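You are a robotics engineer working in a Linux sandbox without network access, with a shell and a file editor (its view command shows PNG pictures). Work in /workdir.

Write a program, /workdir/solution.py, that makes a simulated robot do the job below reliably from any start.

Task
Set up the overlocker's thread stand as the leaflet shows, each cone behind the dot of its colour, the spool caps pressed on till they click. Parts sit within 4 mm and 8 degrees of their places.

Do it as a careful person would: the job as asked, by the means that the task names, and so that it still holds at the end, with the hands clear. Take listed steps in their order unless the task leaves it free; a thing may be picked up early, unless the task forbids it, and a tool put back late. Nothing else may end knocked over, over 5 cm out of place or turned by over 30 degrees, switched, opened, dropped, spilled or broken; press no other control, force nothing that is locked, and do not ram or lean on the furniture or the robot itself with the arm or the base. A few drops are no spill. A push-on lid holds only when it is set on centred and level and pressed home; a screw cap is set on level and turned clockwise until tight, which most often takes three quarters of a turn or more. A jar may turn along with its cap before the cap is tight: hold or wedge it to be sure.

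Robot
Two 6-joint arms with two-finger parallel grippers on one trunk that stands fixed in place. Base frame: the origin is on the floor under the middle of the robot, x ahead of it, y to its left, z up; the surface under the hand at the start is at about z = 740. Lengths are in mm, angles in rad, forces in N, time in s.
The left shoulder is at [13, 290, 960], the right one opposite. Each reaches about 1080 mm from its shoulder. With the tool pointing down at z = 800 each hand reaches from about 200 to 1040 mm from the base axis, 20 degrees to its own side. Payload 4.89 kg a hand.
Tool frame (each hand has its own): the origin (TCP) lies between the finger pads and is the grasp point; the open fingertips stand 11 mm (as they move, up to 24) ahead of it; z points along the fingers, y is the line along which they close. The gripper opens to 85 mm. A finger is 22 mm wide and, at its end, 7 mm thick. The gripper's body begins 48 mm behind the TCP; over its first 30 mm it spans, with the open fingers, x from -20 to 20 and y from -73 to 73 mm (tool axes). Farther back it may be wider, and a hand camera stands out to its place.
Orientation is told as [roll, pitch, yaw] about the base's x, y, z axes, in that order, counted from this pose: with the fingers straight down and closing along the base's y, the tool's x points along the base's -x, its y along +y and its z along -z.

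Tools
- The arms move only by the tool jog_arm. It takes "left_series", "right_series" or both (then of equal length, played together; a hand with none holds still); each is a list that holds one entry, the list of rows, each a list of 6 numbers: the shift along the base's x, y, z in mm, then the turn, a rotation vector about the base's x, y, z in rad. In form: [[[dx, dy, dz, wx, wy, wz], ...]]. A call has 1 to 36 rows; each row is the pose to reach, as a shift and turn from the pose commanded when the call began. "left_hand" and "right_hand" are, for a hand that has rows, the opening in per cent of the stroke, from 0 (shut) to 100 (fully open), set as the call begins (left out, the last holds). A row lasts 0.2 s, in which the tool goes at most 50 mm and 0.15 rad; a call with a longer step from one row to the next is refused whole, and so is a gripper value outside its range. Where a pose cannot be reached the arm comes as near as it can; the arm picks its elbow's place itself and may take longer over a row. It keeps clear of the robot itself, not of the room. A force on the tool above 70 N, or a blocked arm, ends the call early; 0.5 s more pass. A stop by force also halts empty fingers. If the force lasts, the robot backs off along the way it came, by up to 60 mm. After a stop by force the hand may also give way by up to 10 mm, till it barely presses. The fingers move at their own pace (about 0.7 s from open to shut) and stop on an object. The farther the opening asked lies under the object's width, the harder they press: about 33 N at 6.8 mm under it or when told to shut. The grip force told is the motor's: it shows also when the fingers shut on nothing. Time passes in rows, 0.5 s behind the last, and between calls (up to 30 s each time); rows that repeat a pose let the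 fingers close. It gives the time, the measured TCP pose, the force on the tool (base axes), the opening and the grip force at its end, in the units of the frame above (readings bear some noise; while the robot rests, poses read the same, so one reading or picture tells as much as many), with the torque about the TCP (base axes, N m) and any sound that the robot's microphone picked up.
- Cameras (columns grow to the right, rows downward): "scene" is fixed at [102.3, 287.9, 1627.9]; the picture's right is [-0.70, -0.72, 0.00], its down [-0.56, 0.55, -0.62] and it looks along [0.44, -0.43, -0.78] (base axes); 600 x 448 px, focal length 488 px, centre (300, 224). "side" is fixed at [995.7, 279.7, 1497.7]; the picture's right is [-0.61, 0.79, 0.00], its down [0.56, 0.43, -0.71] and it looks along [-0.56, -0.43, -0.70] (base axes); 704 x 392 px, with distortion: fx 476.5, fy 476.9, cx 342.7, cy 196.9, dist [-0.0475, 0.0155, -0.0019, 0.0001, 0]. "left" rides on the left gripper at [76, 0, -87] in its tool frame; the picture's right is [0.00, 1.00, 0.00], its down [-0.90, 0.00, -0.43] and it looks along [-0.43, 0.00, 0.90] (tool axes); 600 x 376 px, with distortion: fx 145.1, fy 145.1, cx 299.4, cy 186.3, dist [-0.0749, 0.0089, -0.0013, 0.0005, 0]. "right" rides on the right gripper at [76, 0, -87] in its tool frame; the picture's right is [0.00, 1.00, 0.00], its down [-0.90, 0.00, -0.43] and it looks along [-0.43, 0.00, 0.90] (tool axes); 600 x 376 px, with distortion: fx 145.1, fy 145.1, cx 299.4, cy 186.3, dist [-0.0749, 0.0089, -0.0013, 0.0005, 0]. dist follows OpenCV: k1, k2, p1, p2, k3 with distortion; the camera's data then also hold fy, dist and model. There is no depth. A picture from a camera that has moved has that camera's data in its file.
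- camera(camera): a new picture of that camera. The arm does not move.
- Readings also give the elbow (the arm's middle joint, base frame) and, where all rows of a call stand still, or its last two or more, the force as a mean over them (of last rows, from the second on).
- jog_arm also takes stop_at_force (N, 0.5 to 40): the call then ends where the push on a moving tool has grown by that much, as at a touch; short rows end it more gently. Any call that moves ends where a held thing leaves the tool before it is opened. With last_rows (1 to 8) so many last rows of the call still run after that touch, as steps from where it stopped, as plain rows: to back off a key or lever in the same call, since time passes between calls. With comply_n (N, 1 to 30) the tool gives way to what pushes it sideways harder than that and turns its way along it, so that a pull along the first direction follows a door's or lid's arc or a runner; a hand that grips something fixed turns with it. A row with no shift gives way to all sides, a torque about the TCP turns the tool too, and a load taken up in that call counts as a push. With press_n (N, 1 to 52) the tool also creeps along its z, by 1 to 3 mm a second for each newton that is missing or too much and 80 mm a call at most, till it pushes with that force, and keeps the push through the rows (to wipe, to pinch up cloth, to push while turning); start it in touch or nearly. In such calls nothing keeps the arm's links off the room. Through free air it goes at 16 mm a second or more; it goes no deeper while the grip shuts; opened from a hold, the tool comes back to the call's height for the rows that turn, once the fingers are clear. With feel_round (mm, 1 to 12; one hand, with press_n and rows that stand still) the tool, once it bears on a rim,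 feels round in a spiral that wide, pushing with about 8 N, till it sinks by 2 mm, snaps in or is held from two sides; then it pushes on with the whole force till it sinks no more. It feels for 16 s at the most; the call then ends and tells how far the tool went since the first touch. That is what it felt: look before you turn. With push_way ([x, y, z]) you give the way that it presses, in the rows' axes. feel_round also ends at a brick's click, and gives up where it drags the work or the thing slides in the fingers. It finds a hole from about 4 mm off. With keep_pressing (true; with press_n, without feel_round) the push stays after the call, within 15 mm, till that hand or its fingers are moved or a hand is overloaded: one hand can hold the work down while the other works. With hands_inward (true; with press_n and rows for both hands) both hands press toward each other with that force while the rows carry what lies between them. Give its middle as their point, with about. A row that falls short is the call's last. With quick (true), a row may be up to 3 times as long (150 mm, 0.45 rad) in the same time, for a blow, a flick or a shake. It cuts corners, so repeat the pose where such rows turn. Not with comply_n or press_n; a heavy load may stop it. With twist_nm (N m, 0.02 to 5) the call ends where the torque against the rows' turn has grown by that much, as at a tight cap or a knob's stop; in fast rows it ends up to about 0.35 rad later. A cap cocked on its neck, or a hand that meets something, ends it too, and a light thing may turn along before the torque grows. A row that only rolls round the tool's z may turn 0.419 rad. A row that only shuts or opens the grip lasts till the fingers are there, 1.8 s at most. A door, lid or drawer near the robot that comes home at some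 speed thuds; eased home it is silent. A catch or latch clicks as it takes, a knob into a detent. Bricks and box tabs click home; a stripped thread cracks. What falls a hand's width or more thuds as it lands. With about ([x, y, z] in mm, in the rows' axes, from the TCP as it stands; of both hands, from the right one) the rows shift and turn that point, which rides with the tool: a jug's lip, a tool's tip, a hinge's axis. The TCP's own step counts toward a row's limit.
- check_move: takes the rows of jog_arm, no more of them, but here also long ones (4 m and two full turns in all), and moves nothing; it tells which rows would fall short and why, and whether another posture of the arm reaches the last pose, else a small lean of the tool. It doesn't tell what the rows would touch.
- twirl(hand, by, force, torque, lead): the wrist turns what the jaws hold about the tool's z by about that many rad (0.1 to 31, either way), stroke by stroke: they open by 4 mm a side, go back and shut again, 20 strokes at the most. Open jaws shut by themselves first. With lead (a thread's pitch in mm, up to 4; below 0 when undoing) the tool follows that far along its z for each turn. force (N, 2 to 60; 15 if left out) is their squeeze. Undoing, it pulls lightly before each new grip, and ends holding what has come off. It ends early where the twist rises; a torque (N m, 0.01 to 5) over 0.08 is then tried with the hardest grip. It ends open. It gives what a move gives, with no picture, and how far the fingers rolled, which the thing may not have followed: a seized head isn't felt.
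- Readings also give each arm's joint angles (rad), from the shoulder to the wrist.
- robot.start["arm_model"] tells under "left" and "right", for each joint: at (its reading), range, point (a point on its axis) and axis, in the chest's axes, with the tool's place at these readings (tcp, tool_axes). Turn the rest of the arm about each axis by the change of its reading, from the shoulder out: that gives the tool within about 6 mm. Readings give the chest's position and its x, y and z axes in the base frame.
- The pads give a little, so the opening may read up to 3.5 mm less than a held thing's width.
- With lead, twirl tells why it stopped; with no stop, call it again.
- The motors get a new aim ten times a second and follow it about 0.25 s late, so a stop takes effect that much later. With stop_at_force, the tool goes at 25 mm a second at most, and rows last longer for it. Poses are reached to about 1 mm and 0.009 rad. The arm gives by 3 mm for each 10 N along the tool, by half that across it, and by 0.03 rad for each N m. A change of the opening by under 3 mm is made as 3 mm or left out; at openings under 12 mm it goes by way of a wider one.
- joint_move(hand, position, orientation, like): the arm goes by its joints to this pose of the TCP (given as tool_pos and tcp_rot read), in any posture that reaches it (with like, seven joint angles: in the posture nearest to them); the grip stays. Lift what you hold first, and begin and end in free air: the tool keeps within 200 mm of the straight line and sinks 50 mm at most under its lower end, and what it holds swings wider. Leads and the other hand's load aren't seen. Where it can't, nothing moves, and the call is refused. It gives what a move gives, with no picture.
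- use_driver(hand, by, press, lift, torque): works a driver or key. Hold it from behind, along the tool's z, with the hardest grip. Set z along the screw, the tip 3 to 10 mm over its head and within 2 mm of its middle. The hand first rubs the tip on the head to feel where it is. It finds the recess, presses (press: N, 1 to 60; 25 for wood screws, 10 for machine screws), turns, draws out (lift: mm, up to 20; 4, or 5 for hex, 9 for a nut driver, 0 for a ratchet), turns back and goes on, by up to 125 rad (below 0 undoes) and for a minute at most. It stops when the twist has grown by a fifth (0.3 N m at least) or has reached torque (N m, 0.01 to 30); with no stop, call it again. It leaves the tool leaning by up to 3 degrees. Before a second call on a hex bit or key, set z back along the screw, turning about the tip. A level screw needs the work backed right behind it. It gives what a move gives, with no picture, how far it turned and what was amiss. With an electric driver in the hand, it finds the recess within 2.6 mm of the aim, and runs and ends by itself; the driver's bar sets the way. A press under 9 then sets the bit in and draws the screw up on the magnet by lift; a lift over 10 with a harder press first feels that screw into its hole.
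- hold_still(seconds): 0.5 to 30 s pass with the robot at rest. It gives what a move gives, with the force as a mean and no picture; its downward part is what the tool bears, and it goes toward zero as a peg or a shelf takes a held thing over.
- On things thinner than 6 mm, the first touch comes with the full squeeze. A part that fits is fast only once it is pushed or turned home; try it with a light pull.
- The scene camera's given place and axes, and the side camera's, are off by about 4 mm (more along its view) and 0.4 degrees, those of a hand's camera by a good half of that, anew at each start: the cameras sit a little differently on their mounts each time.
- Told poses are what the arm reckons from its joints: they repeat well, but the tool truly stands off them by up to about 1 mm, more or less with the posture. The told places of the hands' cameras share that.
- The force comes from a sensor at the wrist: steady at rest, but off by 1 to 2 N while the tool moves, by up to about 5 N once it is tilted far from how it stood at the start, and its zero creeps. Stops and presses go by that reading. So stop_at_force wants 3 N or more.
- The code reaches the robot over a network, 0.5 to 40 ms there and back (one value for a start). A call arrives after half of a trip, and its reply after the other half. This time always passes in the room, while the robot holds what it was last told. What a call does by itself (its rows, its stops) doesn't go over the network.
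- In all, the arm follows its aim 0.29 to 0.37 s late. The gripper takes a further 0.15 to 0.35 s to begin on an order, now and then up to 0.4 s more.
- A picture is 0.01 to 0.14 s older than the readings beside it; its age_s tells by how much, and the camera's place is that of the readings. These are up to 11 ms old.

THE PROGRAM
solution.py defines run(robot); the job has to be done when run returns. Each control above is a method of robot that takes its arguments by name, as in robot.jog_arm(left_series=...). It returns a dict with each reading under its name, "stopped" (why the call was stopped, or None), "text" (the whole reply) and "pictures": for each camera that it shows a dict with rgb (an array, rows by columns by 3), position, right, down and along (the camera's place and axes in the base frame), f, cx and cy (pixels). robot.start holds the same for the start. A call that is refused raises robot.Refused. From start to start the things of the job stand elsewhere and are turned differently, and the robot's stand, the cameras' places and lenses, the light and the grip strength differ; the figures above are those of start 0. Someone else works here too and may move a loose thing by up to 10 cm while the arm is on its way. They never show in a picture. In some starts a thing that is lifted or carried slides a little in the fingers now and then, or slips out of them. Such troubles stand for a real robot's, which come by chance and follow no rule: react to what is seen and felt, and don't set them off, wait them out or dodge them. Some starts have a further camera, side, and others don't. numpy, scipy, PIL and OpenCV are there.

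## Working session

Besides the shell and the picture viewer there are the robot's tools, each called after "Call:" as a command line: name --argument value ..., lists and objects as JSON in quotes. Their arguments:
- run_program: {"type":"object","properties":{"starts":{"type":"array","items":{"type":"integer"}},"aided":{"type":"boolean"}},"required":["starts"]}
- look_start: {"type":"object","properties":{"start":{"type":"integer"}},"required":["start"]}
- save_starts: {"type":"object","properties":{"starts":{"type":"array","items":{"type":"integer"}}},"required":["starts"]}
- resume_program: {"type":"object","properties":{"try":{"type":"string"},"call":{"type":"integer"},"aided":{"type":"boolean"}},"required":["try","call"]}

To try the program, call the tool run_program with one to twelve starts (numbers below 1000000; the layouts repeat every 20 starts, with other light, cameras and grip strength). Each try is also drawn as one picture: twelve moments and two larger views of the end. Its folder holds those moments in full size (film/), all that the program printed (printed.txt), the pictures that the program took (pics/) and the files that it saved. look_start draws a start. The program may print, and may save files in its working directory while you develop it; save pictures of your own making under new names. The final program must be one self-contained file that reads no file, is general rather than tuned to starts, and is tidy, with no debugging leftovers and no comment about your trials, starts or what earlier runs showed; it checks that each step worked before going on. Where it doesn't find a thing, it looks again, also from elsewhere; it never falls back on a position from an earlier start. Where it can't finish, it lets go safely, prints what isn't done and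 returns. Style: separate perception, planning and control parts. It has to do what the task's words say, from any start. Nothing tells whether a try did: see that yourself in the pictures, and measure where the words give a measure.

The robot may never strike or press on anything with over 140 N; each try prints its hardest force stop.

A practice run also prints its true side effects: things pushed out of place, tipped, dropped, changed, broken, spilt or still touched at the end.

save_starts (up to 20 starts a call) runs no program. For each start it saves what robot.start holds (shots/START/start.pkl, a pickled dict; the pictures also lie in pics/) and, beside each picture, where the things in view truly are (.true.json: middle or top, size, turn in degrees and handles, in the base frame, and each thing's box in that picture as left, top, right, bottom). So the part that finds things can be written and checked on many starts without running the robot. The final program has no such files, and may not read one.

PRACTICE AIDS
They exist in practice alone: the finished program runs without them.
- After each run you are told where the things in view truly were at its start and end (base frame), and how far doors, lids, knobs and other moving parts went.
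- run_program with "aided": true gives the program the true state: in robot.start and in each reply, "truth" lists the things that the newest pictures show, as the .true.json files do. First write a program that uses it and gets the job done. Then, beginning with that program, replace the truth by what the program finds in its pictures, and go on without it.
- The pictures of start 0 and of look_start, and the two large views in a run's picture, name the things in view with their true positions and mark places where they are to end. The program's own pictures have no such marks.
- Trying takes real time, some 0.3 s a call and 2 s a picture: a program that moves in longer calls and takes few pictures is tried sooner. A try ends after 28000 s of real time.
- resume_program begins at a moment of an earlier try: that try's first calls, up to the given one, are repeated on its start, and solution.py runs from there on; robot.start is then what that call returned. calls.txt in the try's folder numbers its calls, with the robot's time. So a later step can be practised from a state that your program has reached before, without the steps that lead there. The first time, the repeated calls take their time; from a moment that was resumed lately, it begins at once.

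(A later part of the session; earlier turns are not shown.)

```bash
cd /workdir && cat src/a_*.py src/b_*.py
```

```text
"""Sets up an overlocker's thread stand with a two-armed robot.

The order is the leaflet's: spindles, cone holders, cones, spool caps, mast, thread guide.
Lengths are in mm, angles in rad, forces in N.

  Geometry    poses and the shapes of the parts and of the hand
  Perception  finds the shapes in the hand cameras' pictures and measures their poses
  Planning    chooses grips and paths
  Control     moves the arms, by sight and by touch
  Job         the steps of the leaflet, their checks and the ways out of mishaps
"""
import collections
import contextlib
import copy
import functools
import itertools
import re
from dataclasses import dataclass

import cv2
import numpy as np
from scipy.ndimage import maximum_filter1d
from scipy.spatial import cKDTree
from scipy.spatial.transform import Rotation

# ======================================================================================
# Geometry
# ======================================================================================

X, Y, Z = np.eye(3)


def unit(v):
    return v / np.maximum(np.linalg.norm(v, axis=-1, keepdims=True), 1e-9)


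def turn(vector):
    return Rotation.from_rotvec(vector).as_matrix()


def turn_between(a, b):
    """The shortest turn that takes the direction a to the direction b."""
    axis = np.cross(a, b)
    if np.linalg.norm(axis) < 1e-6:
        axis = np.cross(a, X if abs(a[0]) < 0.9 else Y)
    return turn(unit(axis) * angle_between(a, b))


def angle_between(a, b):
    return float(np.arccos(np.clip(a @ b, -1, 1)))


def wrap(angle):
    return (angle + np.pi) % (2 * np.pi) - np.pi


class Pose:
    """A position p and a rotation matrix R."""

    def __init__(self, p=(0, 0, 0), R=np.eye(3)):
        self.p = np.array(p, float)
        self.R = np.array(R, float)

    def __mul__(self, other):
        return Pose(self.apply(other.p), self.R @ other.R)

    def apply(self, points):
        return np.asarray(points) @ self.R.T + self.p

    def local(self, points):
        return (np.asarray(points) - self.p) @ self.R

    def inverse(self):
        return Pose(-self.p @ self.R, self.R.T)

    def shifted(self, shift):
        return Pose(self.p + shift, self.R)

    def at_height(self, z):
        return Pose([self.p[0], self.p[1], z], self.R)

    def turn_to(self, other):
        return Rotation.from_matrix(other.R @ self.R.T).as_rotvec()

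    def toward(self, other, share):
        return Pose(self.p + share * (other.p - self.p), turn(share * self.turn_to(other)) @ self.R)

    @property
    def axis(self):
        return self.R[:, 2]

    @property
    def yaw(self):
        return float(np.arctan2(self.R[1, 0], self.R[0, 0]))


def line(a, b, step):
    """Evenly spread points between a and b, and the direction at each."""
    a, b = np.asarray(a, float), np.asarray(b, float)
    count = max(1, round(np.linalg.norm(b - a) / step))
    shares = (np.arange(count) + 0.5) / count
    return a + shares[:, None] * (b - a), np.tile(unit(b - a), (count, 1))


def ring(radius, height, count):
    """Evenly spread points on a circle round the z axis, and the direction at each."""
    angles = np.arange(count) * 2 * np.pi / count
    cos, sin = np.cos(angles), np.sin(angles)
    return (np.c_[radius * cos, radius * sin, np.full(count, height)],
            np.c_[-sin, cos, np.zeros(count)])


def stacked(pieces):
    """Joins a list of equally built tuples of arrays into one such tuple."""
    return tuple(np.concatenate(column) for column in zip(*pieces))


class Lathe:
    """A solid turned round the z axis.

    The profile runs outward along the bottom, up the outside and back in, as rows of
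    (radius, height, whether that corner shows as an edge, material up to the next corner).
    """
    CELL = 0.2

    def __init__(self, profile):
        corners = np.array([row[:2] for row in profile], float)
        self.faces = [(a, b, unit(np.array([b[1] - a[1], a[0] - b[0]])), row[3])
                      for a, b, row in zip(corners, np.roll(corners, -1, 0), profile)]
        self.rings = stacked([self._ring(row, self.faces[i - 1], self.faces[i]) for i, row in enumerate(profile)])
        radius, height = corners.max(0)
        self.low, self.high = np.array([-radius, -radius, 0]), np.array([radius, radius, height])
        section = np.zeros((int(height / self.CELL) + 12, int(radius / self.CELL) + 12), np.uint8)
        cv2.fillPoly(section, [np.round(corners / self.CELL + [0, 5]).astype(np.int32)], 1)
        self.section = cv2.erode(section, np.ones((5, 5), np.uint8)) > 0

    @staticmethod
    def _ring(corner, *faces):
        """A corner's points, their directions, its sharpness and the normals of the faces that meet there."""
        radius, height, sharp, _ = corner
        points, ways = ring(radius, height, int(12 + 1.5 * radius))
        normals = [out * np.cross(ways, Z) + up * Z for _, _, (out, up), _ in faces]
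        return points, ways, np.full(len(points), sharp), np.stack(normals, 1)

    def contains(self, points):
        rows, columns = self.section.shape
        column = (np.hypot(points[..., 0], points[..., 1]) / self.CELL + 0.5).astype(int)
        row = (points[..., 2] / self.CELL + 5.5).astype(int)
        return self.section[np.clip(row, 0, rows - 1), np.minimum(column, columns - 1)]

    def edges(self, eye):
        points, ways, sharp, normals = self.rings
        facing = (normals * (eye - points)[:, None]).sum(2) > 0
        shows = sharp | ((facing[:, 0] != facing[:, 1]) & (np.hypot(points[:, 0], points[:, 1]) > 6))
        found = [(points[shows], ways[shows])]
        distance, bearing = np.hypot(eye[0], eye[1]), np.arctan2(eye[1], eye[0])
        for (r0, h0), (r1, h1), (out, up), _ in self.faces:
            if out < 0.3 or abs(h1 - h0) < 4:
                continue
            cos = (out * r0 - up * (eye[2] - h0)) / (out * distance + 1e-9)
            if abs(cos) < 1:
                for angle in bearing + np.arccos(cos) * np.array([-1, 1]):
                    way = np.array([np.cos(angle), np.sin(angle), 0])
                    found.append(line(r0 * way + h0 * Z, r1 * way + h1 * Z, 3))
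        return stacked(found)

    def patches(self):
        for a, b, (out, up), material in self.faces:
            if material:
                for radius, height in line(a, b, 12)[0]:
                    points = ring(radius, height, 10)[0]
                    normals = out * unit(points * [1, 1, 0]) + up * Z
                    yield points, normals, np.full(len(points), material)


class Block:
    """A box along the axes."""

    def __init__(self, low, high, material=None, step=7):
        self.low, self.high = np.minimum(low, high) * 1.0, np.maximum(low, high) * 1.0
        self.material = material
        self.corners = np.array(list(itertools.product(*zip(self.low, self.high))))
        self.creases = stacked([line(a, b, min(step, np.linalg.norm(b - a) / 2))
                                for a, b in itertools.combinations(self.corners, 2)
                                if np.count_nonzero(a != b) == 1])

    def contains(self, points, margin=-0.3):
        return np.all((points > self.low - margin) & (points < self.high + margin), axis=-1)

    def edges(self, eye):
        return self.creases

    def patches(self):
        if not self.material:
            return
        for axis, side in itertools.product(range(3), (-1, 1)):
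            ticks = [line([a], [b], 25)[0][:, 0] for a, b in zip(self.low, self.high)]
            ticks[axis] = [self.high[axis] if side > 0 else self.low[axis]]
            points = np.array(list(itertools.product(*ticks)))
            yield (points, np.tile(side * np.eye(3)[axis], (len(points), 1)),
                   np.full(len(points), self.material))


class Wire(Block):
    """A box that takes up room but is too thin to show."""

    def edges(self, eye):
        return np.zeros((0, 3)), np.zeros((0, 3))


class Mark:
    """A round or square outline without bulk that faces up: a dot, a hole's mouth, an eye."""

    def __init__(self, middle, radius, material=None, square=False):
        self.low = self.high = np.array(middle, float)
        self.material = material
        if square:
            corners = radius * np.array([X + Y, Y - X, -X - Y, X - Y])
            points, ways = stacked([line(a, b, 3) for a, b in zip(corners, np.roll(corners, 1, 0))])
        else:
            points, ways = ring(radius, 0, 12)
        self.creases = points + middle, ways

    def contains(self, points):
        return np.zeros(points.shape[:-1], bool)

    def edges(self, eye):
        return self.creases

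    def patches(self):
        if self.material:
            points = self.low + 0.7 * (self.creases[0][::2] - self.low)
            yield points, np.tile(Z, (len(points), 1)), np.full(len(points), self.material)


class Shape:
    """The form of a thing. Its origin is the middle of its foot as it stands upright."""

    def __init__(self, name, solids, handling=None, step=3.0):
        self.name, self.solids, self.handling = name, solids, handling
        self.round = isinstance(solids[0], Lathe)
        self.low = np.min([solid.low for solid in solids], axis=0)
        self.high = np.max([solid.high for solid in solids], axis=0)
        self.height = self.high[2]
        self.middle = self.height / 2 * Z
        patches = [patch for solid in solids for patch in solid.patches()]
        self.patches = stacked(patches) if patches else None
        self.skin = self._skin(step)
        self.bulk = np.concatenate([self.skin * [share, share, 1] for share in
                                    ((1, 0.65, 0.3) if self.round and self.high[0] > 10 else (1,))])
        self.radius = np.linalg.norm(self.skin - self.middle, axis=1).max()

    def contains(self, points):
        inside = np.zeros(points.shape[:-1], bool)
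        near = np.all((points > self.low) & (points < self.high), axis=-1)
        inside[near] = np.any([solid.contains(points[near]) for solid in self.solids], axis=0)
        return inside

    def encloses(self, points):
        """Which points lie within the shape's box or, of a round one, its cylinder."""
        inside = np.all((points > self.low - 1) & (points < self.high + 1), axis=-1)
        if self.round:
            inside &= np.hypot(points[:, 0], points[:, 1]) < self.high[0] + 1
        return inside

    def edges(self, eye):
        """Points on the edges and outlines that an eye there may see, with their directions."""
        return stacked([solid.edges(eye) for solid in self.solids])

    def _skin(self, step):
        """Points spread over the surface."""
        points = []
        for solid in self.solids:
            if isinstance(solid, Lathe):
                for a, b, _, _ in solid.faces:
                    points += [ring(r, h, int(2 * r) + 1)[0] for r, h in [a, *line(a, b, step)[0]]]
            elif isinstance(solid, Block):
                ticks = [np.linspace(a, b, int((b - a) / step) + 2)
                         for a, b in zip(solid.low, solid.high)]
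                grid = np.stack(np.meshgrid(*ticks), -1).reshape(-1, 3)
                points.append(grid[~solid.contains(grid)])
            else:
                points.append(solid.creases[0])
        return np.concatenate(points)


@dataclass(frozen=True)
class Handling:
    """How a part is held, and how it behaves when it is let go."""
    lowest: float           # from above, the fingers come down to this height over its foot
    width: float            # what lies between the pads then
    waist: float            # from the side or from below it is held at this height
    girth: float            # what lies between the pads then
    spare: float            # the jaws open this much wider
    rests: tuple = ()       # the angles from upright at which it can lie
    rights: tuple = ()      # the angles from which it settles upright on the table
    symmetry: int = 24      # so many spins about its axis leave it the same
    sides: tuple = (0,)     # the different ways in which the jaws may close across it


COLOURS = ("blue", "red", "green", "yellow")
SLOTS = (-96, -32, 32, 96)  # the places along the base's y; the dots lie toward its -x
SPINDLE_X, DOT_X, MAST_X = -8, -42, 36
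BASE_HEIGHT, HOLE_DEPTH, MAT_THICKNESS = 24, 18, 9
RACK_HOLES = (-90, -45, 0, 45, 90)


def cone_shape(colour):
    return Shape(colour + " cone", [Lathe([
        (19, 0, True, "pale"), (22.6, 0, True, None), (22.6, 3, True, None), (18.5, 3, False, None),
        (19.9, 5, True, None), (20.5, 8, False, colour), (19, 56, False, colour),
        (14.6, 61, True, None), (15, 66, True, "pale"), (11.5, 66, True, None)])],
        Handling(34, 39.5, 33, 40.5, 22, rests=(1.64, np.pi), rights=(0, 0.2)))


BASE = Shape("base", [
    Block((-52, -135, 0), (52, 135, BASE_HEIGHT), "white"), Mark((MAST_X, 0, BASE_HEIGHT), 5.3, square=True),
    *[Mark((SPINDLE_X, y, BASE_HEIGHT), 5.4) for y in SLOTS],
    *[Mark((DOT_X, y, BASE_HEIGHT), 6.5, "coloured") for y in SLOTS]])
MAT = Shape("mat", [Block((-160, -400, 0), (160, 400, MAT_THICKNESS), "brown")], step=20)
RACK = Shape("rack", [Block((-18, -108, 0), (18, 108, 16), "metal"),
                      *[Mark((0, y, 16), 5.5) for y in RACK_HOLES]])
SPINDLE = Shape("spindle", [Lathe([     # the shaft's flanks mirror what it lies on, so it looks slim
    (0, 0, False, None), (5, 0, False, None), (4.2, 0.1, True, "steel"), (4.2, 83.9, False, None),
    (5, 84, True, "dark"), (5, 96, True, "dark"), (0, 96, False, None)])],
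    Handling(57, 10, 48, 10, 17, rests=(np.pi / 2,)))
HOLDER = Shape("cone holder", [Lathe([
    (5.3, 0, True, "grey"), (22, 0, True, None), (22, 4, True, "grey"), (10.8, 4, True, "grey"),
    (10.8, 17, False, "grey"), (8.5, 26, True, None), (5.3, 26, True, None)])],
    Handling(7, 21.6, 2, 44, 22, rests=(2.12, np.pi), rights=(0, 0.3, 0.6)))
CONES = {colour: cone_shape(colour) for colour in COLOURS}
CAP = Shape("spool cap", [Lathe([
    (6.3, 0, True, "dark"), (8.3, 0, False, "dark"), (11.6, 6.5, False, "dark"), (16, 6.5, True, None),
    (16, 9.5, False, "dark"), (9.5, 9.5, True, "dark"), (9.2, 22, False, "dark"), (0, 22, False, None),
    (0, 14, False, None), (5.2, 14, False, None)])],
    Handling(11.5, 20, 8.5, 32, 22, rests=(0.77, 2.03, np.pi), rights=(0, 0.35)))
MAST = Shape("mast", [Block((-5, -5, 0), (5, 5, 150), "steel", step=4)],
             Handling(112, 10, 75, 10, 17, rests=(np.pi / 2,), symmetry=4))
RODS = (SPINDLE, MAST)
GUIDE = Shape("thread guide", [
    Block((-11, -11, 0), (11, 11, 20), "white", step=4), Block((-6, -104, 0), (6, 104, 12), "white"),
    *[Wire((-38, y - 1, 3), (-6, y + 1, 5)) for y in SLOTS],
    *[Mark((SPINDLE_X - MAST_X, y, 4), 5.5, "coloured") for y in SLOTS]],
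    Handling(3, 22, 10, 22, 24, rights=(0,), symmetry=1, sides=(-np.pi / 2, np.pi / 2)))

DOWN = np.diag([-1.0, 1.0, -1.0])   # the tool's axes: fingers down, closing along the base's y
CAMERA = np.array([76.0, 0, -87])   # in the tool frame


def fingertip_depth(gap):
< truncated lines 351-491 >
.../ 32
        dy = cv2.Scharr(smooth, cv2.CV_32F, 0, 1) / 32
        self.gradient = dx, dy
        self.level = smooth.mean(2) + 0.1
        xx, yy, xy = ((a * b).sum(2) / self.level ** 2 for a, b in ((dx, dx), (dy, dy), (dx, dy)))
        self.noise = 0.03 + float(np.median(np.sqrt(xx + yy)))
        self.direction = np.dstack([xx - yy, 2 * xy]) / (xx + yy + self.noise ** 2)[..., None]
        self.kept = np.full(self.level.shape, 255, np.uint8)    # where edges are not rubbed out

    def _prepare_materials(self, image):
        smooth = cv2.GaussianBlur(image, (0, 0), 0.8)
        logs = np.log(smooth + 0.03)
        self.tint = logs[..., ::2] - logs[..., 1:2]
        features = np.dstack([smooth.mean(2), self.tint])
        self.maps = {name: cv2.inRange(features, *np.transpose(ranges)) for name, ranges in MATERIALS.items()}
        hue, strength = np.arctan2(self.tint[..., 1], self.tint[..., 0]), np.linalg.norm(self.tint, axis=2)
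        for colour, (usual, leeway, least) in HUES.items():
            self.maps[colour] = as_bytes((np.abs(hue - usual) < leeway) & (strength > least))
        self.maps["coloured"] = np.max([self.maps[colour] for colour in COLOURS], axis=0)
        self.maps["steel"] = self.maps["metal"] | (self.maps["brown"] & 178)    # it may mirror the mat
        self.maps["edge"] = as_bytes(np.linalg.norm(self.direction, axis=2) ** 2)

    def _prepare_clear_area(self):
        self.clear = np.zeros(self.level.shape, np.uint8)
        self.clear[3:-3, 3:-3] = 255
        self.framed = self.clear.copy()
        for block in self.hand:
            pixels = self.project(self.tool.apply(np.r_[block.corners, block.creases[0]]))
            cv2.fillConvexPoly(self.clear, cv2.convexHull(pixels.round().astype(np.int32)), 0)
        self.clear = cv2.erode(self.clear, np.ones((5, 5), np.uint8))

    def without(self, things):
        """The same view with the edges of those things rubbed out."""
        view = copy.copy(self)
        view.kept = self.kept.copy()
        for thing in things:
            points, normals = self.outline(thing, [other for other in things if other is not thing])
            pixels, along = self.project(points), 3 * normals[:, ::-1] * [-1, 1]
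            strokes = np.stack([pixels - along, pixels + along], 1)
            cv2.polylines(view.kept, strokes.round().astype(np.int32), False, 0, 2)
        view.direction = self.direction * (view.kept[..., None] > 0)
        view.maps = {**self.maps, "edge": self.maps["edge"] & view.kept}
        return view

    def project(self, points):
        inside = self.camera.local(points).astype(np.float32)
        depth = np.maximum(inside[..., 2], 1)
        x, y = inside[..., 0] / depth, inside[..., 1] / depth
        k1, k2, p1, p2, k3 = self.distortion
        r2 = np.minimum(x * x + y * y, 9)
        radial = 1 + r2 * (k1 + r2 * (k2 + r2 * k3))
        return np.stack([x * radial + 2 * p1 * x * y + p2 * (r2 + 2 * x * x),
                         y * radial + 2 * p2 * x * y + p1 * (r2 + 2 * y * y)],
                        -1) * self.focal + self.middle

    def sees(self, points, things):
        """Which points are in the picture and hidden neither by the hand nor by the things."""
        pixels = self.project(points)
        seen = sample(self.framed, pixels) > 0.99
        rays = self.camera.p - points
        lengths = np.linalg.norm(rays, axis=1, keepdims=True)
        rays = rays / lengths
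        beside_hand = sample(self.clear, pixels) > 0.99
        beyond_hand = self.tool.local(points)[:, 2] > 30
        seen &= beside_hand | ~beyond_hand
        steps = np.r_[1:30:1.5, 30:210:3.0]
        trails = points[:, None] + np.minimum(steps, lengths - 30)[..., None] * rays[:, None]
        for thing in things:
            offsets = thing.centre - points
            along = np.maximum(np.einsum("ij,ij->i", offsets, rays), 0)
            test = seen & (np.einsum("ij,ij->i", offsets, offsets) - along ** 2 < thing.shape.radius ** 2)
            if test.any():
                seen[test] = ~thing.shape.contains(thing.pose.local(trails[test])).any(1)
        test = seen & ~beside_hand
        for block in self.hand if test.any() else ():
            seen[test] &= ~block.contains(self.tool.local(trails[test]), margin=1.0).any(1)
        return seen

    def outline(self, thing, others):
        """The thing's visible edge points, and the edges' normals there in the picture."""
        points, ways = thing.shape.edges(thing.pose.local(self.camera.p))
        points, ways = thing.pose.apply(points), ways @ thing.pose.R.T
        seen = self.sees(points, [thing, *others])
        points, ways = points[seen], ways[seen]
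        along = unit(self.project(points + ways) - self.project(points - ways))
        return points, along[:, ::-1] * [-1, 1]

    def faces(self, thing, others):
        """Points on the thing's visible faces, and their materials."""
        points, normals, materials = thing.shape.patches
        points, normals = thing.pose.apply(points), normals @ thing.pose.R.T
        seen = (unit(self.camera.p - points) * normals).sum(1) > 0.25
        seen[seen] = self.sees(points[seen], [thing, *others])
        return points[seen], materials[seen]

    def match(self, points, normals, reach):
        """How far along each normal the picture's edge lies, in pixels, and how distinct it is."""
        offsets = np.arange(-reach - 0.25, reach + 0.3, 0.25)
        pixels = self.project(points)[:, None] + offsets[:, None] * normals[:, None]
        across = sum(sample(d, pixels) * normals[:, None, i, None] for i, d in enumerate(self.gradient))
        strength = np.linalg.norm(across, axis=2)
        strength = cv2.GaussianBlur(strength, (5, 1), 1.5) / sample(self.level, pixels).mean(1)[:, None]
        before, here, after = strength[:, :-2], strength[:, 1:-1], strength[:, 2:]
        merit = (here >= before) * (here > after) * np.sqrt(here) * np.exp(-(offsets[1:-1] / reach) ** 2)
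        best = np.arange(len(points)), merit.argmax(1)
        bend = np.minimum(before[best] - 2 * here[best] + after[best], -1e-9)
        found = offsets[1:-1][best[1]] + 0.25 * np.clip((before - after)[best] / (2 * bend), -1, 1)
        return found, (merit[best] > 0) * here[best] ** 2 / (here[best] ** 2 + (2 * self.noise) ** 2)

    def slopes(self, points, normals):
        """How many pixels along its normal each point moves per mm along the base's axes."""
        moves = self.project(points[:, None] + np.eye(3)) - self.project(points[:, None] - np.eye(3))
        return (moves * normals[:, None]).sum(2) / 2


def rate(thing, views, others=(), shifts=np.zeros((1, 3))):
    """How well the pictures show the thing, from 0 to 1, for each of some small shifts of it."""
    edges, weight, colours = [], 1e-9, {}
    for view in views:
        points, normals = view.outline(thing, others)
        doubled = np.c_[normals[:, 0] ** 2 - normals[:, 1] ** 2, 2 * normals.prod(1)]
        pixels = view.project(shifts[:, None] + points)
        edges.append((sample(view.direction, pixels) * doubled).sum(2))
        weight += (0.4 + 0.6 * sample(view.kept, pixels)).sum(1)
        points, materials = view.faces(thing, others)
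        for name in set(materials):
            pixels = view.project(shifts[:, None] + points[materials == name])
            colours.setdefault(name, []).append(sample(view.maps[name], pixels))
    edges = np.hstack(edges)
    if edges.shape[1] < 15 or not colours:
        return np.zeros(len(shifts))
    shares = [(np.hstack(hits).sum(1) + 0.5) / (np.hstack(hits).shape[1] + 1) for hits in colours.values()]
    return edges.sum(1).clip(0) / weight * np.prod(shares, axis=0) ** (0.5 / len(shares))


def robust_step(slopes, misses, weights, state, spread, scale=2.0):
    """The least-squares change of the state that edge misses ask for; those beyond the scale count less.

    The state is the deviation from what was expected, the spread that expectation's sigma.
    """
    step = np.zeros(len(state))
    for _ in range(5):
        trust = weights / (1 + ((misses - slopes @ step) / scale) ** 2) ** 2
        stiffness = slopes.T @ (trust[:, None] * slopes) + np.diag(spread ** -2.0)
        step = np.linalg.solve(stiffness, slopes.T @ (trust * misses) - state / spread ** 2)
        scale = max(0.7, 0.6 * scale)
    return step


def nudged(pose, change, pivot, axes):
    """The pose shifted and turned about the pivot by six numbers that count along the axes."""
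    rotation = turn(axes @ change[3:])
    return Pose(pivot + rotation @ (pose.p - pivot) + axes @ change[:3], rotation @ pose.R)


def lever_slopes(slopes, points, pivot, axes):
    return np.c_[slopes @ axes, np.cross(points - pivot, slopes) @ axes]


def refine(thing, views, spread, others=(), axes=np.eye(3), pivot=None, reaches=(4, 3, 2, 1.5, 1.5)):
    """The thing with its edges laid on the pictures' edges.

    The spread tells how freely it may shift along the axes and turn about them.
    """
    pivot = thing.centre if pivot is None else pivot
    state, fitted = np.zeros(6), thing
    for reach in reaches:
        rows = []
        for view in views:
            points, normals = view.outline(fitted, others)
            if len(points):
                slopes = lever_slopes(view.slopes(points, normals), points, pivot + axes @ state[:3], axes)
                rows.append((slopes, *view.match(points, normals, reach)))
        if not rows:
            break
        state += robust_step(*stacked(rows), state, np.array(spread, float))
        fitted = Thing(thing.shape, nudged(thing.pose, state, pivot, axes))
    return Thing(thing.shape, fitted.pose, float(rate(fitted, views, others)[0]))


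def sighted(thing, view):
    """The thing as that view alone shows it, up to some 25 mm from where it is thought to be."""
    shifts = np.array(list(itertools.product(*[np.arange(-24, 25, 2)] * 2, (-8, 0, 8))))
    leading = shifts[np.argsort(-rate(thing, [view], (), shifts))[:5]]
    return max((refine(Thing(thing.shape, thing.pose.shifted(shift)), [view], (5, 5, 5, 0.005, 0.005, 0.05))
                for shift in leading), key=lambda fit: fit.score)


def calibrate(base, views):
    """Fits the base and the camera's mount to views from several sides; gives both.

    The first rounds make the views agree on where each shows the base, the later ones go by its edges.
    """
    spread = np.array([10, 10, 10, 0.004, 0.004, 0.1, 2, 2, 2, 0.004, 0.004, 0.004])
    sightings = [view.camera.inverse() * sighted(base, view).pose for view in views]
    state, fitted, mount = np.zeros(12), base, Pose()
    for reach in (0, 0, 3, 2, 1.5, 1.5, 1.5):
        rows = []
        for view, sighting in zip(views, sightings):
            view.camera = view.told * mount
            points, normals = view.outline(fitted, ())
            slopes = view.slopes(points, normals)
            shown = view.project((view.camera * sighting * fitted.pose.inverse()).apply(points))
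            rough = ((shown - view.project(points)) * normals).sum(1), np.ones(len(points))
            rows.append((np.c_[lever_slopes(slopes, points, fitted.centre, np.eye(3)),
                               -lever_slopes(slopes, points, view.camera.p, view.camera.R)],
                         *(view.match(points, normals, reach) if reach else rough)))
        state += robust_step(*stacked(rows), state, spread, 2 if reach else 30)
        fitted = Thing(base.shape, nudged(base.pose, state[:6], base.centre, np.eye(3)))
        mount = Pose(state[6:9], turn(state[9:]))
    fitted.score = min(float(rate(fitted, [view])[0]) for view in views)
    return fitted, mount


def probes_of(shape, stance):
    """Points of the shape that show from above in that stance, by the map they should show on."""
    eye = stance.local(stance.apply(shape.middle) + [20, 30, 500])
    points, normals, materials = shape.patches
    upper = normals @ stance.R[2] > (-0.1 if shape in RODS and stance.axis[2] > 0.9 else 0.3)
    groups = {name: points[upper & (materials == name)] for name in set(materials[upper])}
    groups["edge"] = shape.edges(eye)[0]
    probes = {}
    for name, points in groups.items():
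        trails = points[:, None] + np.arange(1, 40, 2.0)[:, None] * unit(eye - points)[:, None]
        points = points[~shape.contains(trails).any(1)]
        if len(points):
            probes[name] = stance.apply(points[::1 + len(points) // 30])
    return probes


def likely_poses(shape, views, stances, middle, reach, step, count):
    """A quick sweep over a grid for the poses that colours and edges suggest, a few at each place."""
    border = int(2 * shape.radius / step) + 2
    columns, rows = (np.broadcast_to(reach, 2) / step).astype(int)
    xs = middle[0] + step * np.arange(-columns - border, columns + border + 1)
    ys = middle[1] + step * np.arange(-rows - border, rows + border + 1)

    @functools.lru_cache(maxsize=None)
    def layer(name, height):
        points = np.stack(np.meshgrid(xs, ys, [height], indexing="ij"), -1)[:, :, 0]
        shown = sum(sample(np.dstack([view.maps[name] & view.clear, view.clear]), view.project(points))
                    for view in views)
        return (shown[..., 0] + 0.03) / (shown[..., 1] + 0.1)

    found = []
    for index, stance in enumerate(stances):
        promise = 1.0
        for name, points in probes_of(shape, stance).items():
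            cells = np.round(points / step).astype(int) + [border, border, 0]
            promise = promise * sum(layer(name, k * step)[i:i + 2 * columns + 1, j:j + 2 * rows + 1]
                                    for i, j, k in cells) / len(cells)
        i, j = np.nonzero(promise >= cv2.dilate(promise, np.ones((7, 7))))
        peaks = np.c_[promise[i, j], np.full(len(i), index), xs[i + border], ys[j + border]]
        found.append(peaks[np.argsort(-peaks[:, 0])[:count]])
    found = np.concatenate(found)
    poses, taken = [], collections.Counter()
    for _, index, x, y in found[np.argsort(-found[:, 0], kind="stable")]:
        pose = stances[int(index)].shifted([x, y, 0])
        place = (*pose.apply(shape.middle)[:2] // 40, round(2 * pose.axis[2]))
        taken[place] += 1
        if taken[place] <= 7:
            poses.append(pose)
            if len(poses) == count:
                break
    return poses


def search(shape, views, stances, middle, reach, others=(), step=3.0, count=100):
    """Rough matches of the shape in any of the stances within reach of the middle, best first."""
    shifts = np.array(list(itertools.product(*[step * np.arange(-2, 2.1, 2 / 3)] * 2, [0])))
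    found = []
    for pose in likely_poses(shape, views, stances, middle, reach, step, count):
        thing = Thing(shape, pose)
        if not any(thing.overlaps(other) for other in others):
            scores = rate(thing, views, others, shifts)
            found.append(Thing(shape, pose.shifted(shifts[scores.argmax()]), scores.max()))
    return sorted(found, key=lambda thing: -thing.score)
```

```bash
cd /workdir && sed -n 345,379p src/a_*.py; sed -n 1,115p src/b_*.py
```

```text
DOWN = np.diag([-1.0, 1.0, -1.0])   # the tool's axes: fingers down, closing along the base's y
CAMERA = np.array([76.0, 0, -87])   # in the tool frame


def fingertip_depth(gap):
    """How far the fingertips stand ahead of the TCP; they swing on links 57 mm long."""
    return 24 - 57 + np.sqrt(57 ** 2 - (gap / 2 - 5.4) ** 2)


def hand_blocks(gap):
    """The fingers, their links and the palm, in the tool frame."""
    tip, half = fingertip_depth(gap), gap / 2
    blocks = [((-20, -40, -50), (20, 40, -85))]
    for side in (-1, 1):
        blocks += [((-11, side * half, tip), (11, side * (half + 7.5), tip - 8)),
                   ((-11, side * half, tip - 7), (11, side * (half + 14), tip - 40)),
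                   ((-20, side * (half - 1), tip - 38), (20, side * (half + 20), -80)),
                   ((-14, side * (half + 10), tip - 40), (14, side * (half + 36), tip - 60)),
                   ((-20, side * 20, -48), (20, side * (0.3 * gap + 55), -85))]
    return [Block(low, high) for low, high in blocks]


@functools.lru_cache(maxsize=None)
def hand_skin(gap):
    """Points all over the hand, its camera and its wrist, in the tool frame."""
    behind = [Block((-42, -42, -76), (42, 42, -170)), Block((52, -23, -74), (106, 23, -122)),
              Block((-58, -58, -170), (58, 58, -290))]
    return np.r_[Shape("fingers", hand_blocks(gap), step=7).skin, Shape("wrist", behind, step=12).skin]


def resting(shape, angle, yaw, level):
    """The shape tipped over by the angle and lying on that level, its middle over the origin."""
    rotation = turn(yaw * Z) @ turn(angle * Y)
    return Pose(np.r_[-(rotation @ shape.middle)[:2], level - (shape.skin @ rotation[2]).min()], rotation)


# ======================================================================================
# Perception
# ======================================================================================

# A tint is (log(red / green), log(blue / green)) once the picture's white is 1.
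# Colours: the direction of the tint, how far it may differ, and the least length of the tint.
HUES = {"blue": (1.8, 0.7, 0.11), "red": (0.0, 0.31, 0.17), "green": (-2.25, 0.65, 0.1),
        "yellow": (-1.22, 0.34, 0.17)}
# Other materials: the ranges of the brightness and of the tint.
MATERIALS = {
    "brown": ((0.15, 0.8), (0.11, 0.27), (-0.22, -0.04)),
    "dark": ((0.0, 0.49), (-0.1, 0.1), (-0.1, 0.1)),
    "grey": ((0.2, 0.85), (-0.14, 0.05), (-0.01, 0.14)),
    "metal": ((0.2, 2.0), (-0.1, 0.11), (-0.1, 0.1)),
    "pale": ((0.3, 2.0), (-0.15, 0.18), (-0.22, 0.15)),
    "white": ((0.5, 2.0), (-0.08, 0.1), (-0.1, 0.08)),
}


@dataclass(eq=False)
class Thing:
    shape: Shape
    pose: Pose
    score: float = 0.0
    setbacks: tuple = ()    # for each failure to pick it up, the tool's pose then, if any

    @property
    def centre(self):
        return self.pose.apply(self.shape.middle)

    @property
    def plausible(self):
        return self.score > (0.26 if self.shape in RODS else 0.35)

    def skin(self):
        return self.pose.apply(self.shape.skin)

    def bulk(self):
        """Points on the thing and in its hollow."""
        return self.pose.apply(self.shape.bulk)

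    def laid(self, angle, level):
        """The thing put on that level at that angle from upright; an upright rod keeps its top's place."""
        axis = self.pose.axis
        if angle:
            pose = resting(self.shape, angle, np.arctan2(axis[1], axis[0]), level).shifted(self.centre * [1, 1, 0])
            return Thing(self.shape, pose)
        top = self.pose.apply(self.shape.height * Z if self.shape in RODS else self.shape.middle)
        return Thing(self.shape, Pose([*top[:2], level], turn_between(axis, Z) @ self.pose.R))

    def distance(self, other):
        return float(np.linalg.norm(self.centre - other.centre))

    def gap_to(self, other):
        """How near the two come, seen from above."""
        return float(cKDTree(self.skin()[:, :2]).query(other.skin()[::5, :2])[0].min())

    def overlaps(self, other):
        """Whether a good part of one lies within the other, which two real things cannot do."""
        if self.distance(other) > self.shape.radius + other.shape.radius:
            return False
        share = 0.25 if self.shape is other.shape else 0.5
        return any(a.shape.encloses(a.pose.local(b.pose.apply(b.shape.skin[::7]))).mean() > share
                   for a, b in ((self, other), (other, self)))


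def white_of(rgb):
    """The colour of white things: the less reddish half of the picture's bright pixels."""
    pixels = rgb[::4, ::4].reshape(-1, 3) + 1
    pixels = pixels[pixels.max(1) <= max(250, np.percentile(pixels.max(1), 50))]
    pixels = pixels[pixels.sum(1) >= np.percentile(pixels.sum(1), 65)]
    warmth = pixels[:, 0] / pixels[:, 2]
    return np.median(pixels[warmth <= np.median(warmth)], axis=0)


def sample(image, pixels):
    """The image's values at an array of (column, row) places; zero outside of it, and 1 for a full byte."""
    flat = pixels.reshape(-1, 2).astype(np.float32)
    padded = np.pad(flat, ((0, 1000 - len(flat) % 1000), (0, 0))).reshape(-1, 1000, 2)
    values = cv2.remap(image, padded, None, cv2.INTER_LINEAR).reshape(-1, *image.shape[2:])[:len(flat)]
    values = values.reshape(pixels.shape[:-1] + image.shape[2:])
    return values / np.float32(255) if image.dtype == np.uint8 else values


def as_bytes(shares):
    return np.uint8(255 * shares)


class View:
    """One picture of a hand camera, with the camera's pose and the hand that is in the way."""

    def __init__(self, picture, tool, gap, mount=Pose()):
        axes = np.array([picture["right"], picture["down"], picture["along"]], float).T
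        self.told = Pose(picture["position"], Rotation.from_matrix(axes).as_matrix())
        self.camera = self.told * mount
        self.tool, self.hand = tool, hand_blocks(gap)
        self.focal = np.float32([picture["f"], picture.get("fy", picture["f"])])
        self.middle = np.float32([picture["cx"], picture["cy"]])
        self.distortion = [float(k) for k in picture.get("dist", np.zeros(5))]
        rgb = np.asarray(picture["rgb"], np.float32)
        balanced = rgb / white_of(rgb)
        image = np.where(rgb > 249, balanced.max(2, keepdims=True), balanced)   # burnt out is not tinted
        self._prepare_edges(image)
        self._prepare_materials(image)
        self._prepare_clear_area()

    def _prepare_edges(self, image):
        """Maps the colour gradient, and its doubled direction faded out where it is weak."""
        smooth = cv2.GaussianBlur(image, (0, 0), 0.6)
        dx = cv2.Scharr(smooth, cv2.CV_32F, 1, 0) / 32
        dy = cv2.Scharr(smooth, cv2.CV_32F, 0, 1) / 32
        self.gradient = dx, dy
        self.level = smooth.mean(2) + 0.1
```

```bash
cd /workdir && cat src/c_*.py
```

```text
TABLE_LEVEL = 740
SURE, PLAUSIBLE = 0.5, 0.36                 # ratings
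LEVEL = (4, 4, 0.7, 0.002, 0.002, 0.05)     # the spread of a thing that stands on a known level
FREE = (5, 5, 4, 0.15, 0.15, 0.1)           # of one that may lean or lie
PIVOTING = (1, 1, 1, 0.05, 0.05, 0.03)      # and of one that is held at one point


def all_round(count):
    return np.arange(count) * 2 * np.pi / count


def best_distinct(candidates, polish, count, threshold):
    """Polishes the leading candidates and keeps the best that are different things."""
    leading = []
    for candidate in candidates:
        if len(leading) < 2 * count + 6 and not any(
                candidate.distance(other) < 8 and angle_between(candidate.pose.axis, other.pose.axis) < 0.3
                for other in leading):
            leading.append(candidate)
    kept = []
    for thing in sorted(map(polish, leading), key=lambda thing: -thing.score):
        if thing.score > threshold and not any(thing.overlaps(other) for other in kept):
            kept.append(thing)
    return kept[:count]


def cut_short(thing, views, others):
    """The match, rated down if it is a lying rod that is only a piece of some longer edge."""
    if thing.shape not in RODS or abs(thing.pose.axis[2]) > 0.9:
        return thing
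    along = 0.6 * thing.shape.height * thing.pose.axis
    beyond = rate(thing, views, others, np.array([along, -along])).max()
    return Thing(thing.shape, thing.pose, thing.score - 2 * max(0, beyond - 0.6 * thing.score))


def find_base(view, middle, reach):
    stances = [resting(BASE, 0, yaw, TABLE_LEVEL + MAT_THICKNESS) for yaw in all_round(120)]
    found = best_distinct(search(BASE, [view], stances, middle, reach, step=4),
                          lambda base: refine(base, [view], (5, 5, 5, 0.002, 0.002, 0.05)), 1, SURE)
    return found[0] if found else None


def find_pushed(thing, views, riders):
    """The pose of a base or rack that was pushed along with the things on it, or None."""
    def polish(candidate):
        motion = candidate.pose * thing.pose.inverse()
        return refine(candidate, views, LEVEL, [Thing(rider.shape, motion * rider.pose) for rider in riders])

    stances = [resting(thing.shape, 0, thing.pose.yaw + swing, thing.pose.p[2])
               for swing in np.arange(-0.8, 0.8, 0.05)]
    found = best_distinct(search(thing.shape, views, stances, thing.pose.p[:2], 160, step=4), polish, 1, SURE)
    return found[0].pose if found else None


def read_dots(base, views):
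    """The colours of the base's dots, in the order of its slots."""
    dots = base.pose.apply([ring(3, BASE_HEIGHT, 8)[0] + [DOT_X, y, 0] for y in SLOTS])
    tints = sum(sample(view.tint * (view.clear[..., None] > 0), view.project(dots)).sum(1) for view in views)
    hues = np.arctan2(tints[:, 1], tints[:, 0])
    return max(itertools.permutations(COLOURS),
               key=lambda order: sum(np.cos(hue - HUES[colour][0]) for hue, colour in zip(hues, order)))


def end_for_end(rod):
    return Thing(rod.shape, Pose(rod.pose.apply(rod.shape.height * Z), rod.pose.R @ turn(np.pi * X)), rod.score)


def tip_first(spindle, views, others):
    """A fallen spindle, taken so that its tip is the darker end."""
    shade = []
    for rod in (spindle, end_for_end(spindle)):
        points = rod.pose.apply(line(86 * Z, 94 * Z, 2)[0])
        levels = np.concatenate([sample(view.level, view.project(points))[view.sees(points, others)]
                                 for view in views])
        shade.append(levels.mean() if len(levels) > 3 else np.nan)
    return end_for_end(spindle) if shade[1] < 0.85 * shade[0] else spindle


def in_hole(rod, foot, wide, views, others):
    """Measures a rod whose foot is in a hole; in a wide one it may lean against the rim."""
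    straight = turn_between(rod.pose.axis, Z) @ rod.pose.R
    start = rod.laid(0, foot[2]) if rod.pose.axis[2] > 0.99 else Thing(rod.shape, Pose(foot, straight))
    upright = refine(start, views, LEVEL, others)
    if upright.score > 0.65 or not wide:
        return upright
    poses = [Pose(foot, turn(0.19 * turn(way * Z) @ X) @ straight) for way in all_round(12)]
    leaning = max((refine(Thing(rod.shape, pose), views, PIVOTING, others, pivot=foot, reaches=(5, 3, 2))
                   for pose in poses), key=lambda fit: fit.score)
    return leaning if leaning.score > max(upright.score + 0.1, PLAUSIBLE) and leaning.pose.axis[2] < 0.99 else upright


class Scene:
    """What is known to be on the table."""

    def __init__(self, base):
        self.base, self.mat, self.rack = base, None, None
        self.level = base.pose.p[2]             # the top of the mat
        self.home = base.pose.p.copy()
        self.leaflet_x = self.home[0] + 115     # the leaflet leans back from no nearer than this
        self.loose = []
        self.fitted = []                        # (shape, pose on the base)
        self.phantoms = []                      # matches that turned out to be nothing

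    def stand(self, pose=None):
        """The base and the parts fitted on it."""
        pose = pose or self.base.pose
        return [Thing(self.base.shape, pose), *[Thing(shape, pose * seat) for shape, seat in self.fitted]]

    def things(self, but=None):
        return [thing for thing in (*self.stand(), self.rack, *self.loose) if thing not in (None, but)]

    @property
    def table(self):
        return self.level - MAT_THICKNESS

    def levels(self):
        return self.level, self.table, self.level + BASE_HEIGHT

    def ground(self, points):
        """The height of the table, mat, rack or base under each point."""
        heights = np.full(len(points), self.table if self.mat else self.level)
        for thing in filter(None, (self.mat, self.rack, self.base)):
            over = np.all(np.abs(thing.pose.local(points)[:, :2]) < thing.shape.high[:2], axis=1)
            heights[over] = thing.pose.p[2] + thing.shape.height
        return heights

    def settle(self, thing, views, others, seats=()):
        """Measures a loose thing; it is taken to rest squarely unless it clearly leans on something."""
        shape = thing.shape
        if shape in RODS and thing.pose.axis[2] > 0.96:
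            for hole in (*seats, *self.rack_holes()):
                if np.linalg.norm((hole.p - thing.pose.p)[:2]) < 7:
                    return in_hole(thing, hole.p, hole not in seats, views, others)
            if thing.pose.axis[2] > 0.99:
                return refine(thing.laid(0, self.ground(thing.pose.p[None])[0]), views, LEVEL, others)
        free = refine(thing, views, FREE, others)
        free.score -= 0.15 * (not self.leans(free, others))
        angle, skin = angle_between(free.pose.axis, Z), free.skin()
        rest = min((0, *shape.handling.rests) if shape.handling else (0,), key=lambda rest: abs(rest - angle))
        if abs(rest - angle) > 0.35:
            return free
        levels = [*np.unique(self.ground(skin)), *[seat.p[2] for seat in seats if rest == 0]]
        level = min(levels, key=lambda z: abs(z - skin[:, 2].min()))
        square = refine(free.laid(rest, level), views, LEVEL, others, reaches=(3, 2, 1.5))
        return square if square.score > free.score - 0.04 else free

    def leans(self, thing, others):
        """Whether the thing lies across an edge or against another thing, without being sunk in the ground."""
        skin = thing.skin()[::3]
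        heights = skin[:, 2] - self.ground(skin)
        if thing.pose.axis[2] < 0.98 and (heights < -2.5).mean() > 0.08:
            return False
        if np.ptp(skin[:, 2] - heights) > 5 and heights.min() < 3:
            return True
        return any(other.shape.encloses(other.pose.local(skin - drop * Z)).any()
                   for other in others if other not in (self.base, self.rack) for drop in (0, 3))

    def find(self, shape, views, stances, count, step=3.0):
        """Up to so many things of that shape that are not known yet."""
        others = self.things()
        candidates = search(shape, views, stances, self.home[:2] - [60, 0], (240, 620), others, step)
        return best_distinct(candidates, lambda thing: self.settle(thing, views, others), count,
                             0.42 if shape.round else PLAUSIBLE)

    def standing(self, shape, yaws=(0,)):
        return [resting(shape, 0, yaw, self.level) for yaw in yaws]

    def find_rack(self, views):
        """Finds the rack and the rods in it; tells whether it did."""
        self.rack, self.loose = None, []
        for self.rack in self.find(RACK, views, self.standing(RACK, all_round(90)[:45]), 1, step=4):
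            self.loose = self.rods_in_rack(views)
        return self.rack is not None

    def find_mat(self, views):
        stances = [resting(MAT, 0, yaw, self.table) for yaw in np.arange(-0.2, 0.21, 0.02)]
        fits = [refine(match, views, (4, 4, 0.1, 0.0002, 0.0002, 0.02), self.things())
                for match in search(MAT, views, stances, self.home[:2], 150, step=4, count=6)]
        self.mat = max(fits, key=lambda mat: mat.score)
        self.leaflet_x = self.mat.skin()[:, 0].max() + 20

    def take_stock(self, views):
        """Finds the rack, the mat and the parts that stand on it or half off its edge."""
        self.find_rack(views)
        self.find_mat(views)
        for shape in CONES.values():
            self.loose += self.find(shape, views, self.standing(shape), 1)
        self.loose += self.find(GUIDE, views, self.standing(GUIDE, all_round(120)), 1)
        for shape in (HOLDER, CAP):
            astride = [resting(shape, 0.33, yaw, self.table) for yaw in all_round(4)]
            beside = resting(shape, 0, 0, self.table)
            self.loose += self.find(shape, views, [*self.standing(shape), *astride, beside], 4)

    def rods_in_rack(self, views):
        others = self.things()
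        pairs = [[refine(Thing(shape, hole), views, (1, 1, 0.7, 0.002, 0.002, 0.01), others, reaches=(2, 1.5))
                  for shape in RODS] for hole in self.rack_holes()]
        tallest = max(pairs, key=lambda pair: pair[1].score - pair[0].score)
        return [pair[1] if pair is tallest else pair[0] for pair in pairs]

    def rack_holes(self):
        return [self.rack.pose * Pose((0, y, 0)) for y in RACK_HOLES] if self.rack else []

    def postures(self, shape):
        """The ways in which a part may have come to rest, over the origin."""
        angles = [(0, yaw) for yaw in all_round(1 if shape.round else 120)]
        for angle in shape.handling.rests:
            angles += [(angle, yaw) for yaw in all_round(1 if angle == np.pi else int(24 + shape.radius))]
        stances = [resting(shape, angle, yaw, level) for angle, yaw in angles for level in self.levels()]
        if shape in RODS:
            stances += [resting(shape, np.pi / 2 + slope, yaw, self.level)
                        for slope in (-0.6, -0.4, -0.2, 0.2, 0.4, 0.6) for yaw in all_round(72)]
        return stances

    def perches(self, seats):
        """Poses in the seats, part way down to them and on top of the stand's rods."""
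        tops = [thing.pose.apply(thing.shape.height * Z) for thing in self.stand()[1:]
                if thing.shape in RODS]
        return [*seats, *[seat.shifted(height * Z) for seat in seats for height in (12, 24)],
                *[Pose(top - depth * Z, self.base.pose.R) for top in tops for depth in (0, 7)]]

    def find_strays(self, shape, views, middle, reach, seats):
        """The best matches for a part that may stand, lie, lean or sit in any of the seats."""
        others = self.things()
        views = [view.without([self.mat, *others]) for view in views]
        near, far = np.clip([middle[0] - reach[0], middle[0] + reach[0]], *self.mat.pose.p[0] + [-200, 215])
        found = search(shape, views, self.postures(shape), ((near + far) / 2, middle[1]),
                       ((far - near) / 2, reach[1]), others, count=320)
        if shape in RODS:
            found += [self.settle(Thing(shape, hole), views, others, seats) for hole in (*seats, *self.rack_holes())]
        else:
            found += [refine(Thing(shape, perch), views, (1, 1, 3, 0.05, 0.05, 0.02), others)
                      for perch in self.perches(seats)]
        found.sort(key=lambda thing: -thing.score)

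        def polish(thing):
            thing = cut_short(self.settle(thing, views, others, seats), views, others)
            thing.score -= 0.15 * sum(map(thing.overlaps, self.phantoms))
            return thing

        return [thing for thing in best_distinct(found, polish, 4, 0.15)
                if not any(map(thing.overlaps, self.loose))]

    def examine(self, part, views, seats):
        """The part in the posture that close views from several sides agree on best."""
        others = self.things(but=part)
        views = [view.without([self.mat, *others]) for view in views]
        shape = part.shape
        rotations = [part.pose.R, part.pose.R @ turn(np.pi * (Z if shape is GUIDE else X))]
        if shape not in (SPINDLE, MAST, GUIDE):
            rotations += [turn(yaw * Z) @ turn(angle * Y) for angle in (0, 0.5, *shape.handling.rests)
                          for yaw in all_round(12 if 0 < angle < np.pi else 1)]
        waist = shape.handling.waist * Z
        fits = [refine(Thing(shape, Pose(part.pose.apply(waist) - rotation @ waist, rotation)),
                       views, FREE, others, reaches=(5, 3, 2)) for rotation in rotations]
        fits.sort(key=lambda thing: -thing.score)
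        best = max((cut_short(self.settle(fit, views, others, seats), views, others) for fit in fits[:8]),
                   key=lambda thing: thing.score)
        return tip_first(best, views, others) if shape is SPINDLE and abs(best.pose.axis[2]) < 0.9 else best

    def follow_base(self, views, load=None):
        """Measures the base anew; tells whether it was found about where it was."""
        others = [*self.things()[1:], *filter(None, [load])]
        base = refine(self.base, views, (2, 2, 0.3, 0.001, 0.001, 0.01), others)
        if base.score < PLAUSIBLE or base.distance(self.base) > 4:
            return False
        self.base = base
        return True

    def find_pushed_base(self, views):
        pose = find_pushed(self.base, views, self.stand()[1:])
        self.base.pose = pose or self.base.pose
        return pose is not None

    def find_pushed_rack(self, views):
        rods = [thing for thing in self.loose
                if any(np.linalg.norm(thing.pose.p - hole.p) < 6 for hole in self.rack_holes())]
        pose = self.rack and find_pushed(self.rack, views, rods)
        if pose:
            motion = pose * self.rack.pose.inverse()
            for thing in (self.rack, *rods):
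                thing.pose = motion * thing.pose


def measure_load(view, load, others):
    """The held part as the picture shows it; it may have slid down, which does not show on a rod."""
    shape = load.shape
    slides = np.zeros(1) if shape in RODS else np.arange(-2, shape.height - shape.handling.lowest)
    scores = rate(load, [view], others, -slides[:, None] * Z) - 0.005 * np.abs(slides)
    slid = Thing(shape, load.pose.shifted(-slides[scores.argmax()] * Z))
    closing = view.tool.R[:, 1]
    across = unit(np.cross(closing, Z))
    pitch = 0.005 if angle_between(view.tool.axis, -Z) < 0.5 else 0.03
    fitted = refine(slid, [view], (0.4, 0.15, 1.5, 0.002, pitch, 0.002), others,
                    np.c_[across, closing, np.cross(across, closing)], view.tool.apply(12 * Z), (3, 2, 1.5))
    return fitted if fitted.score > 0.3 else load
```

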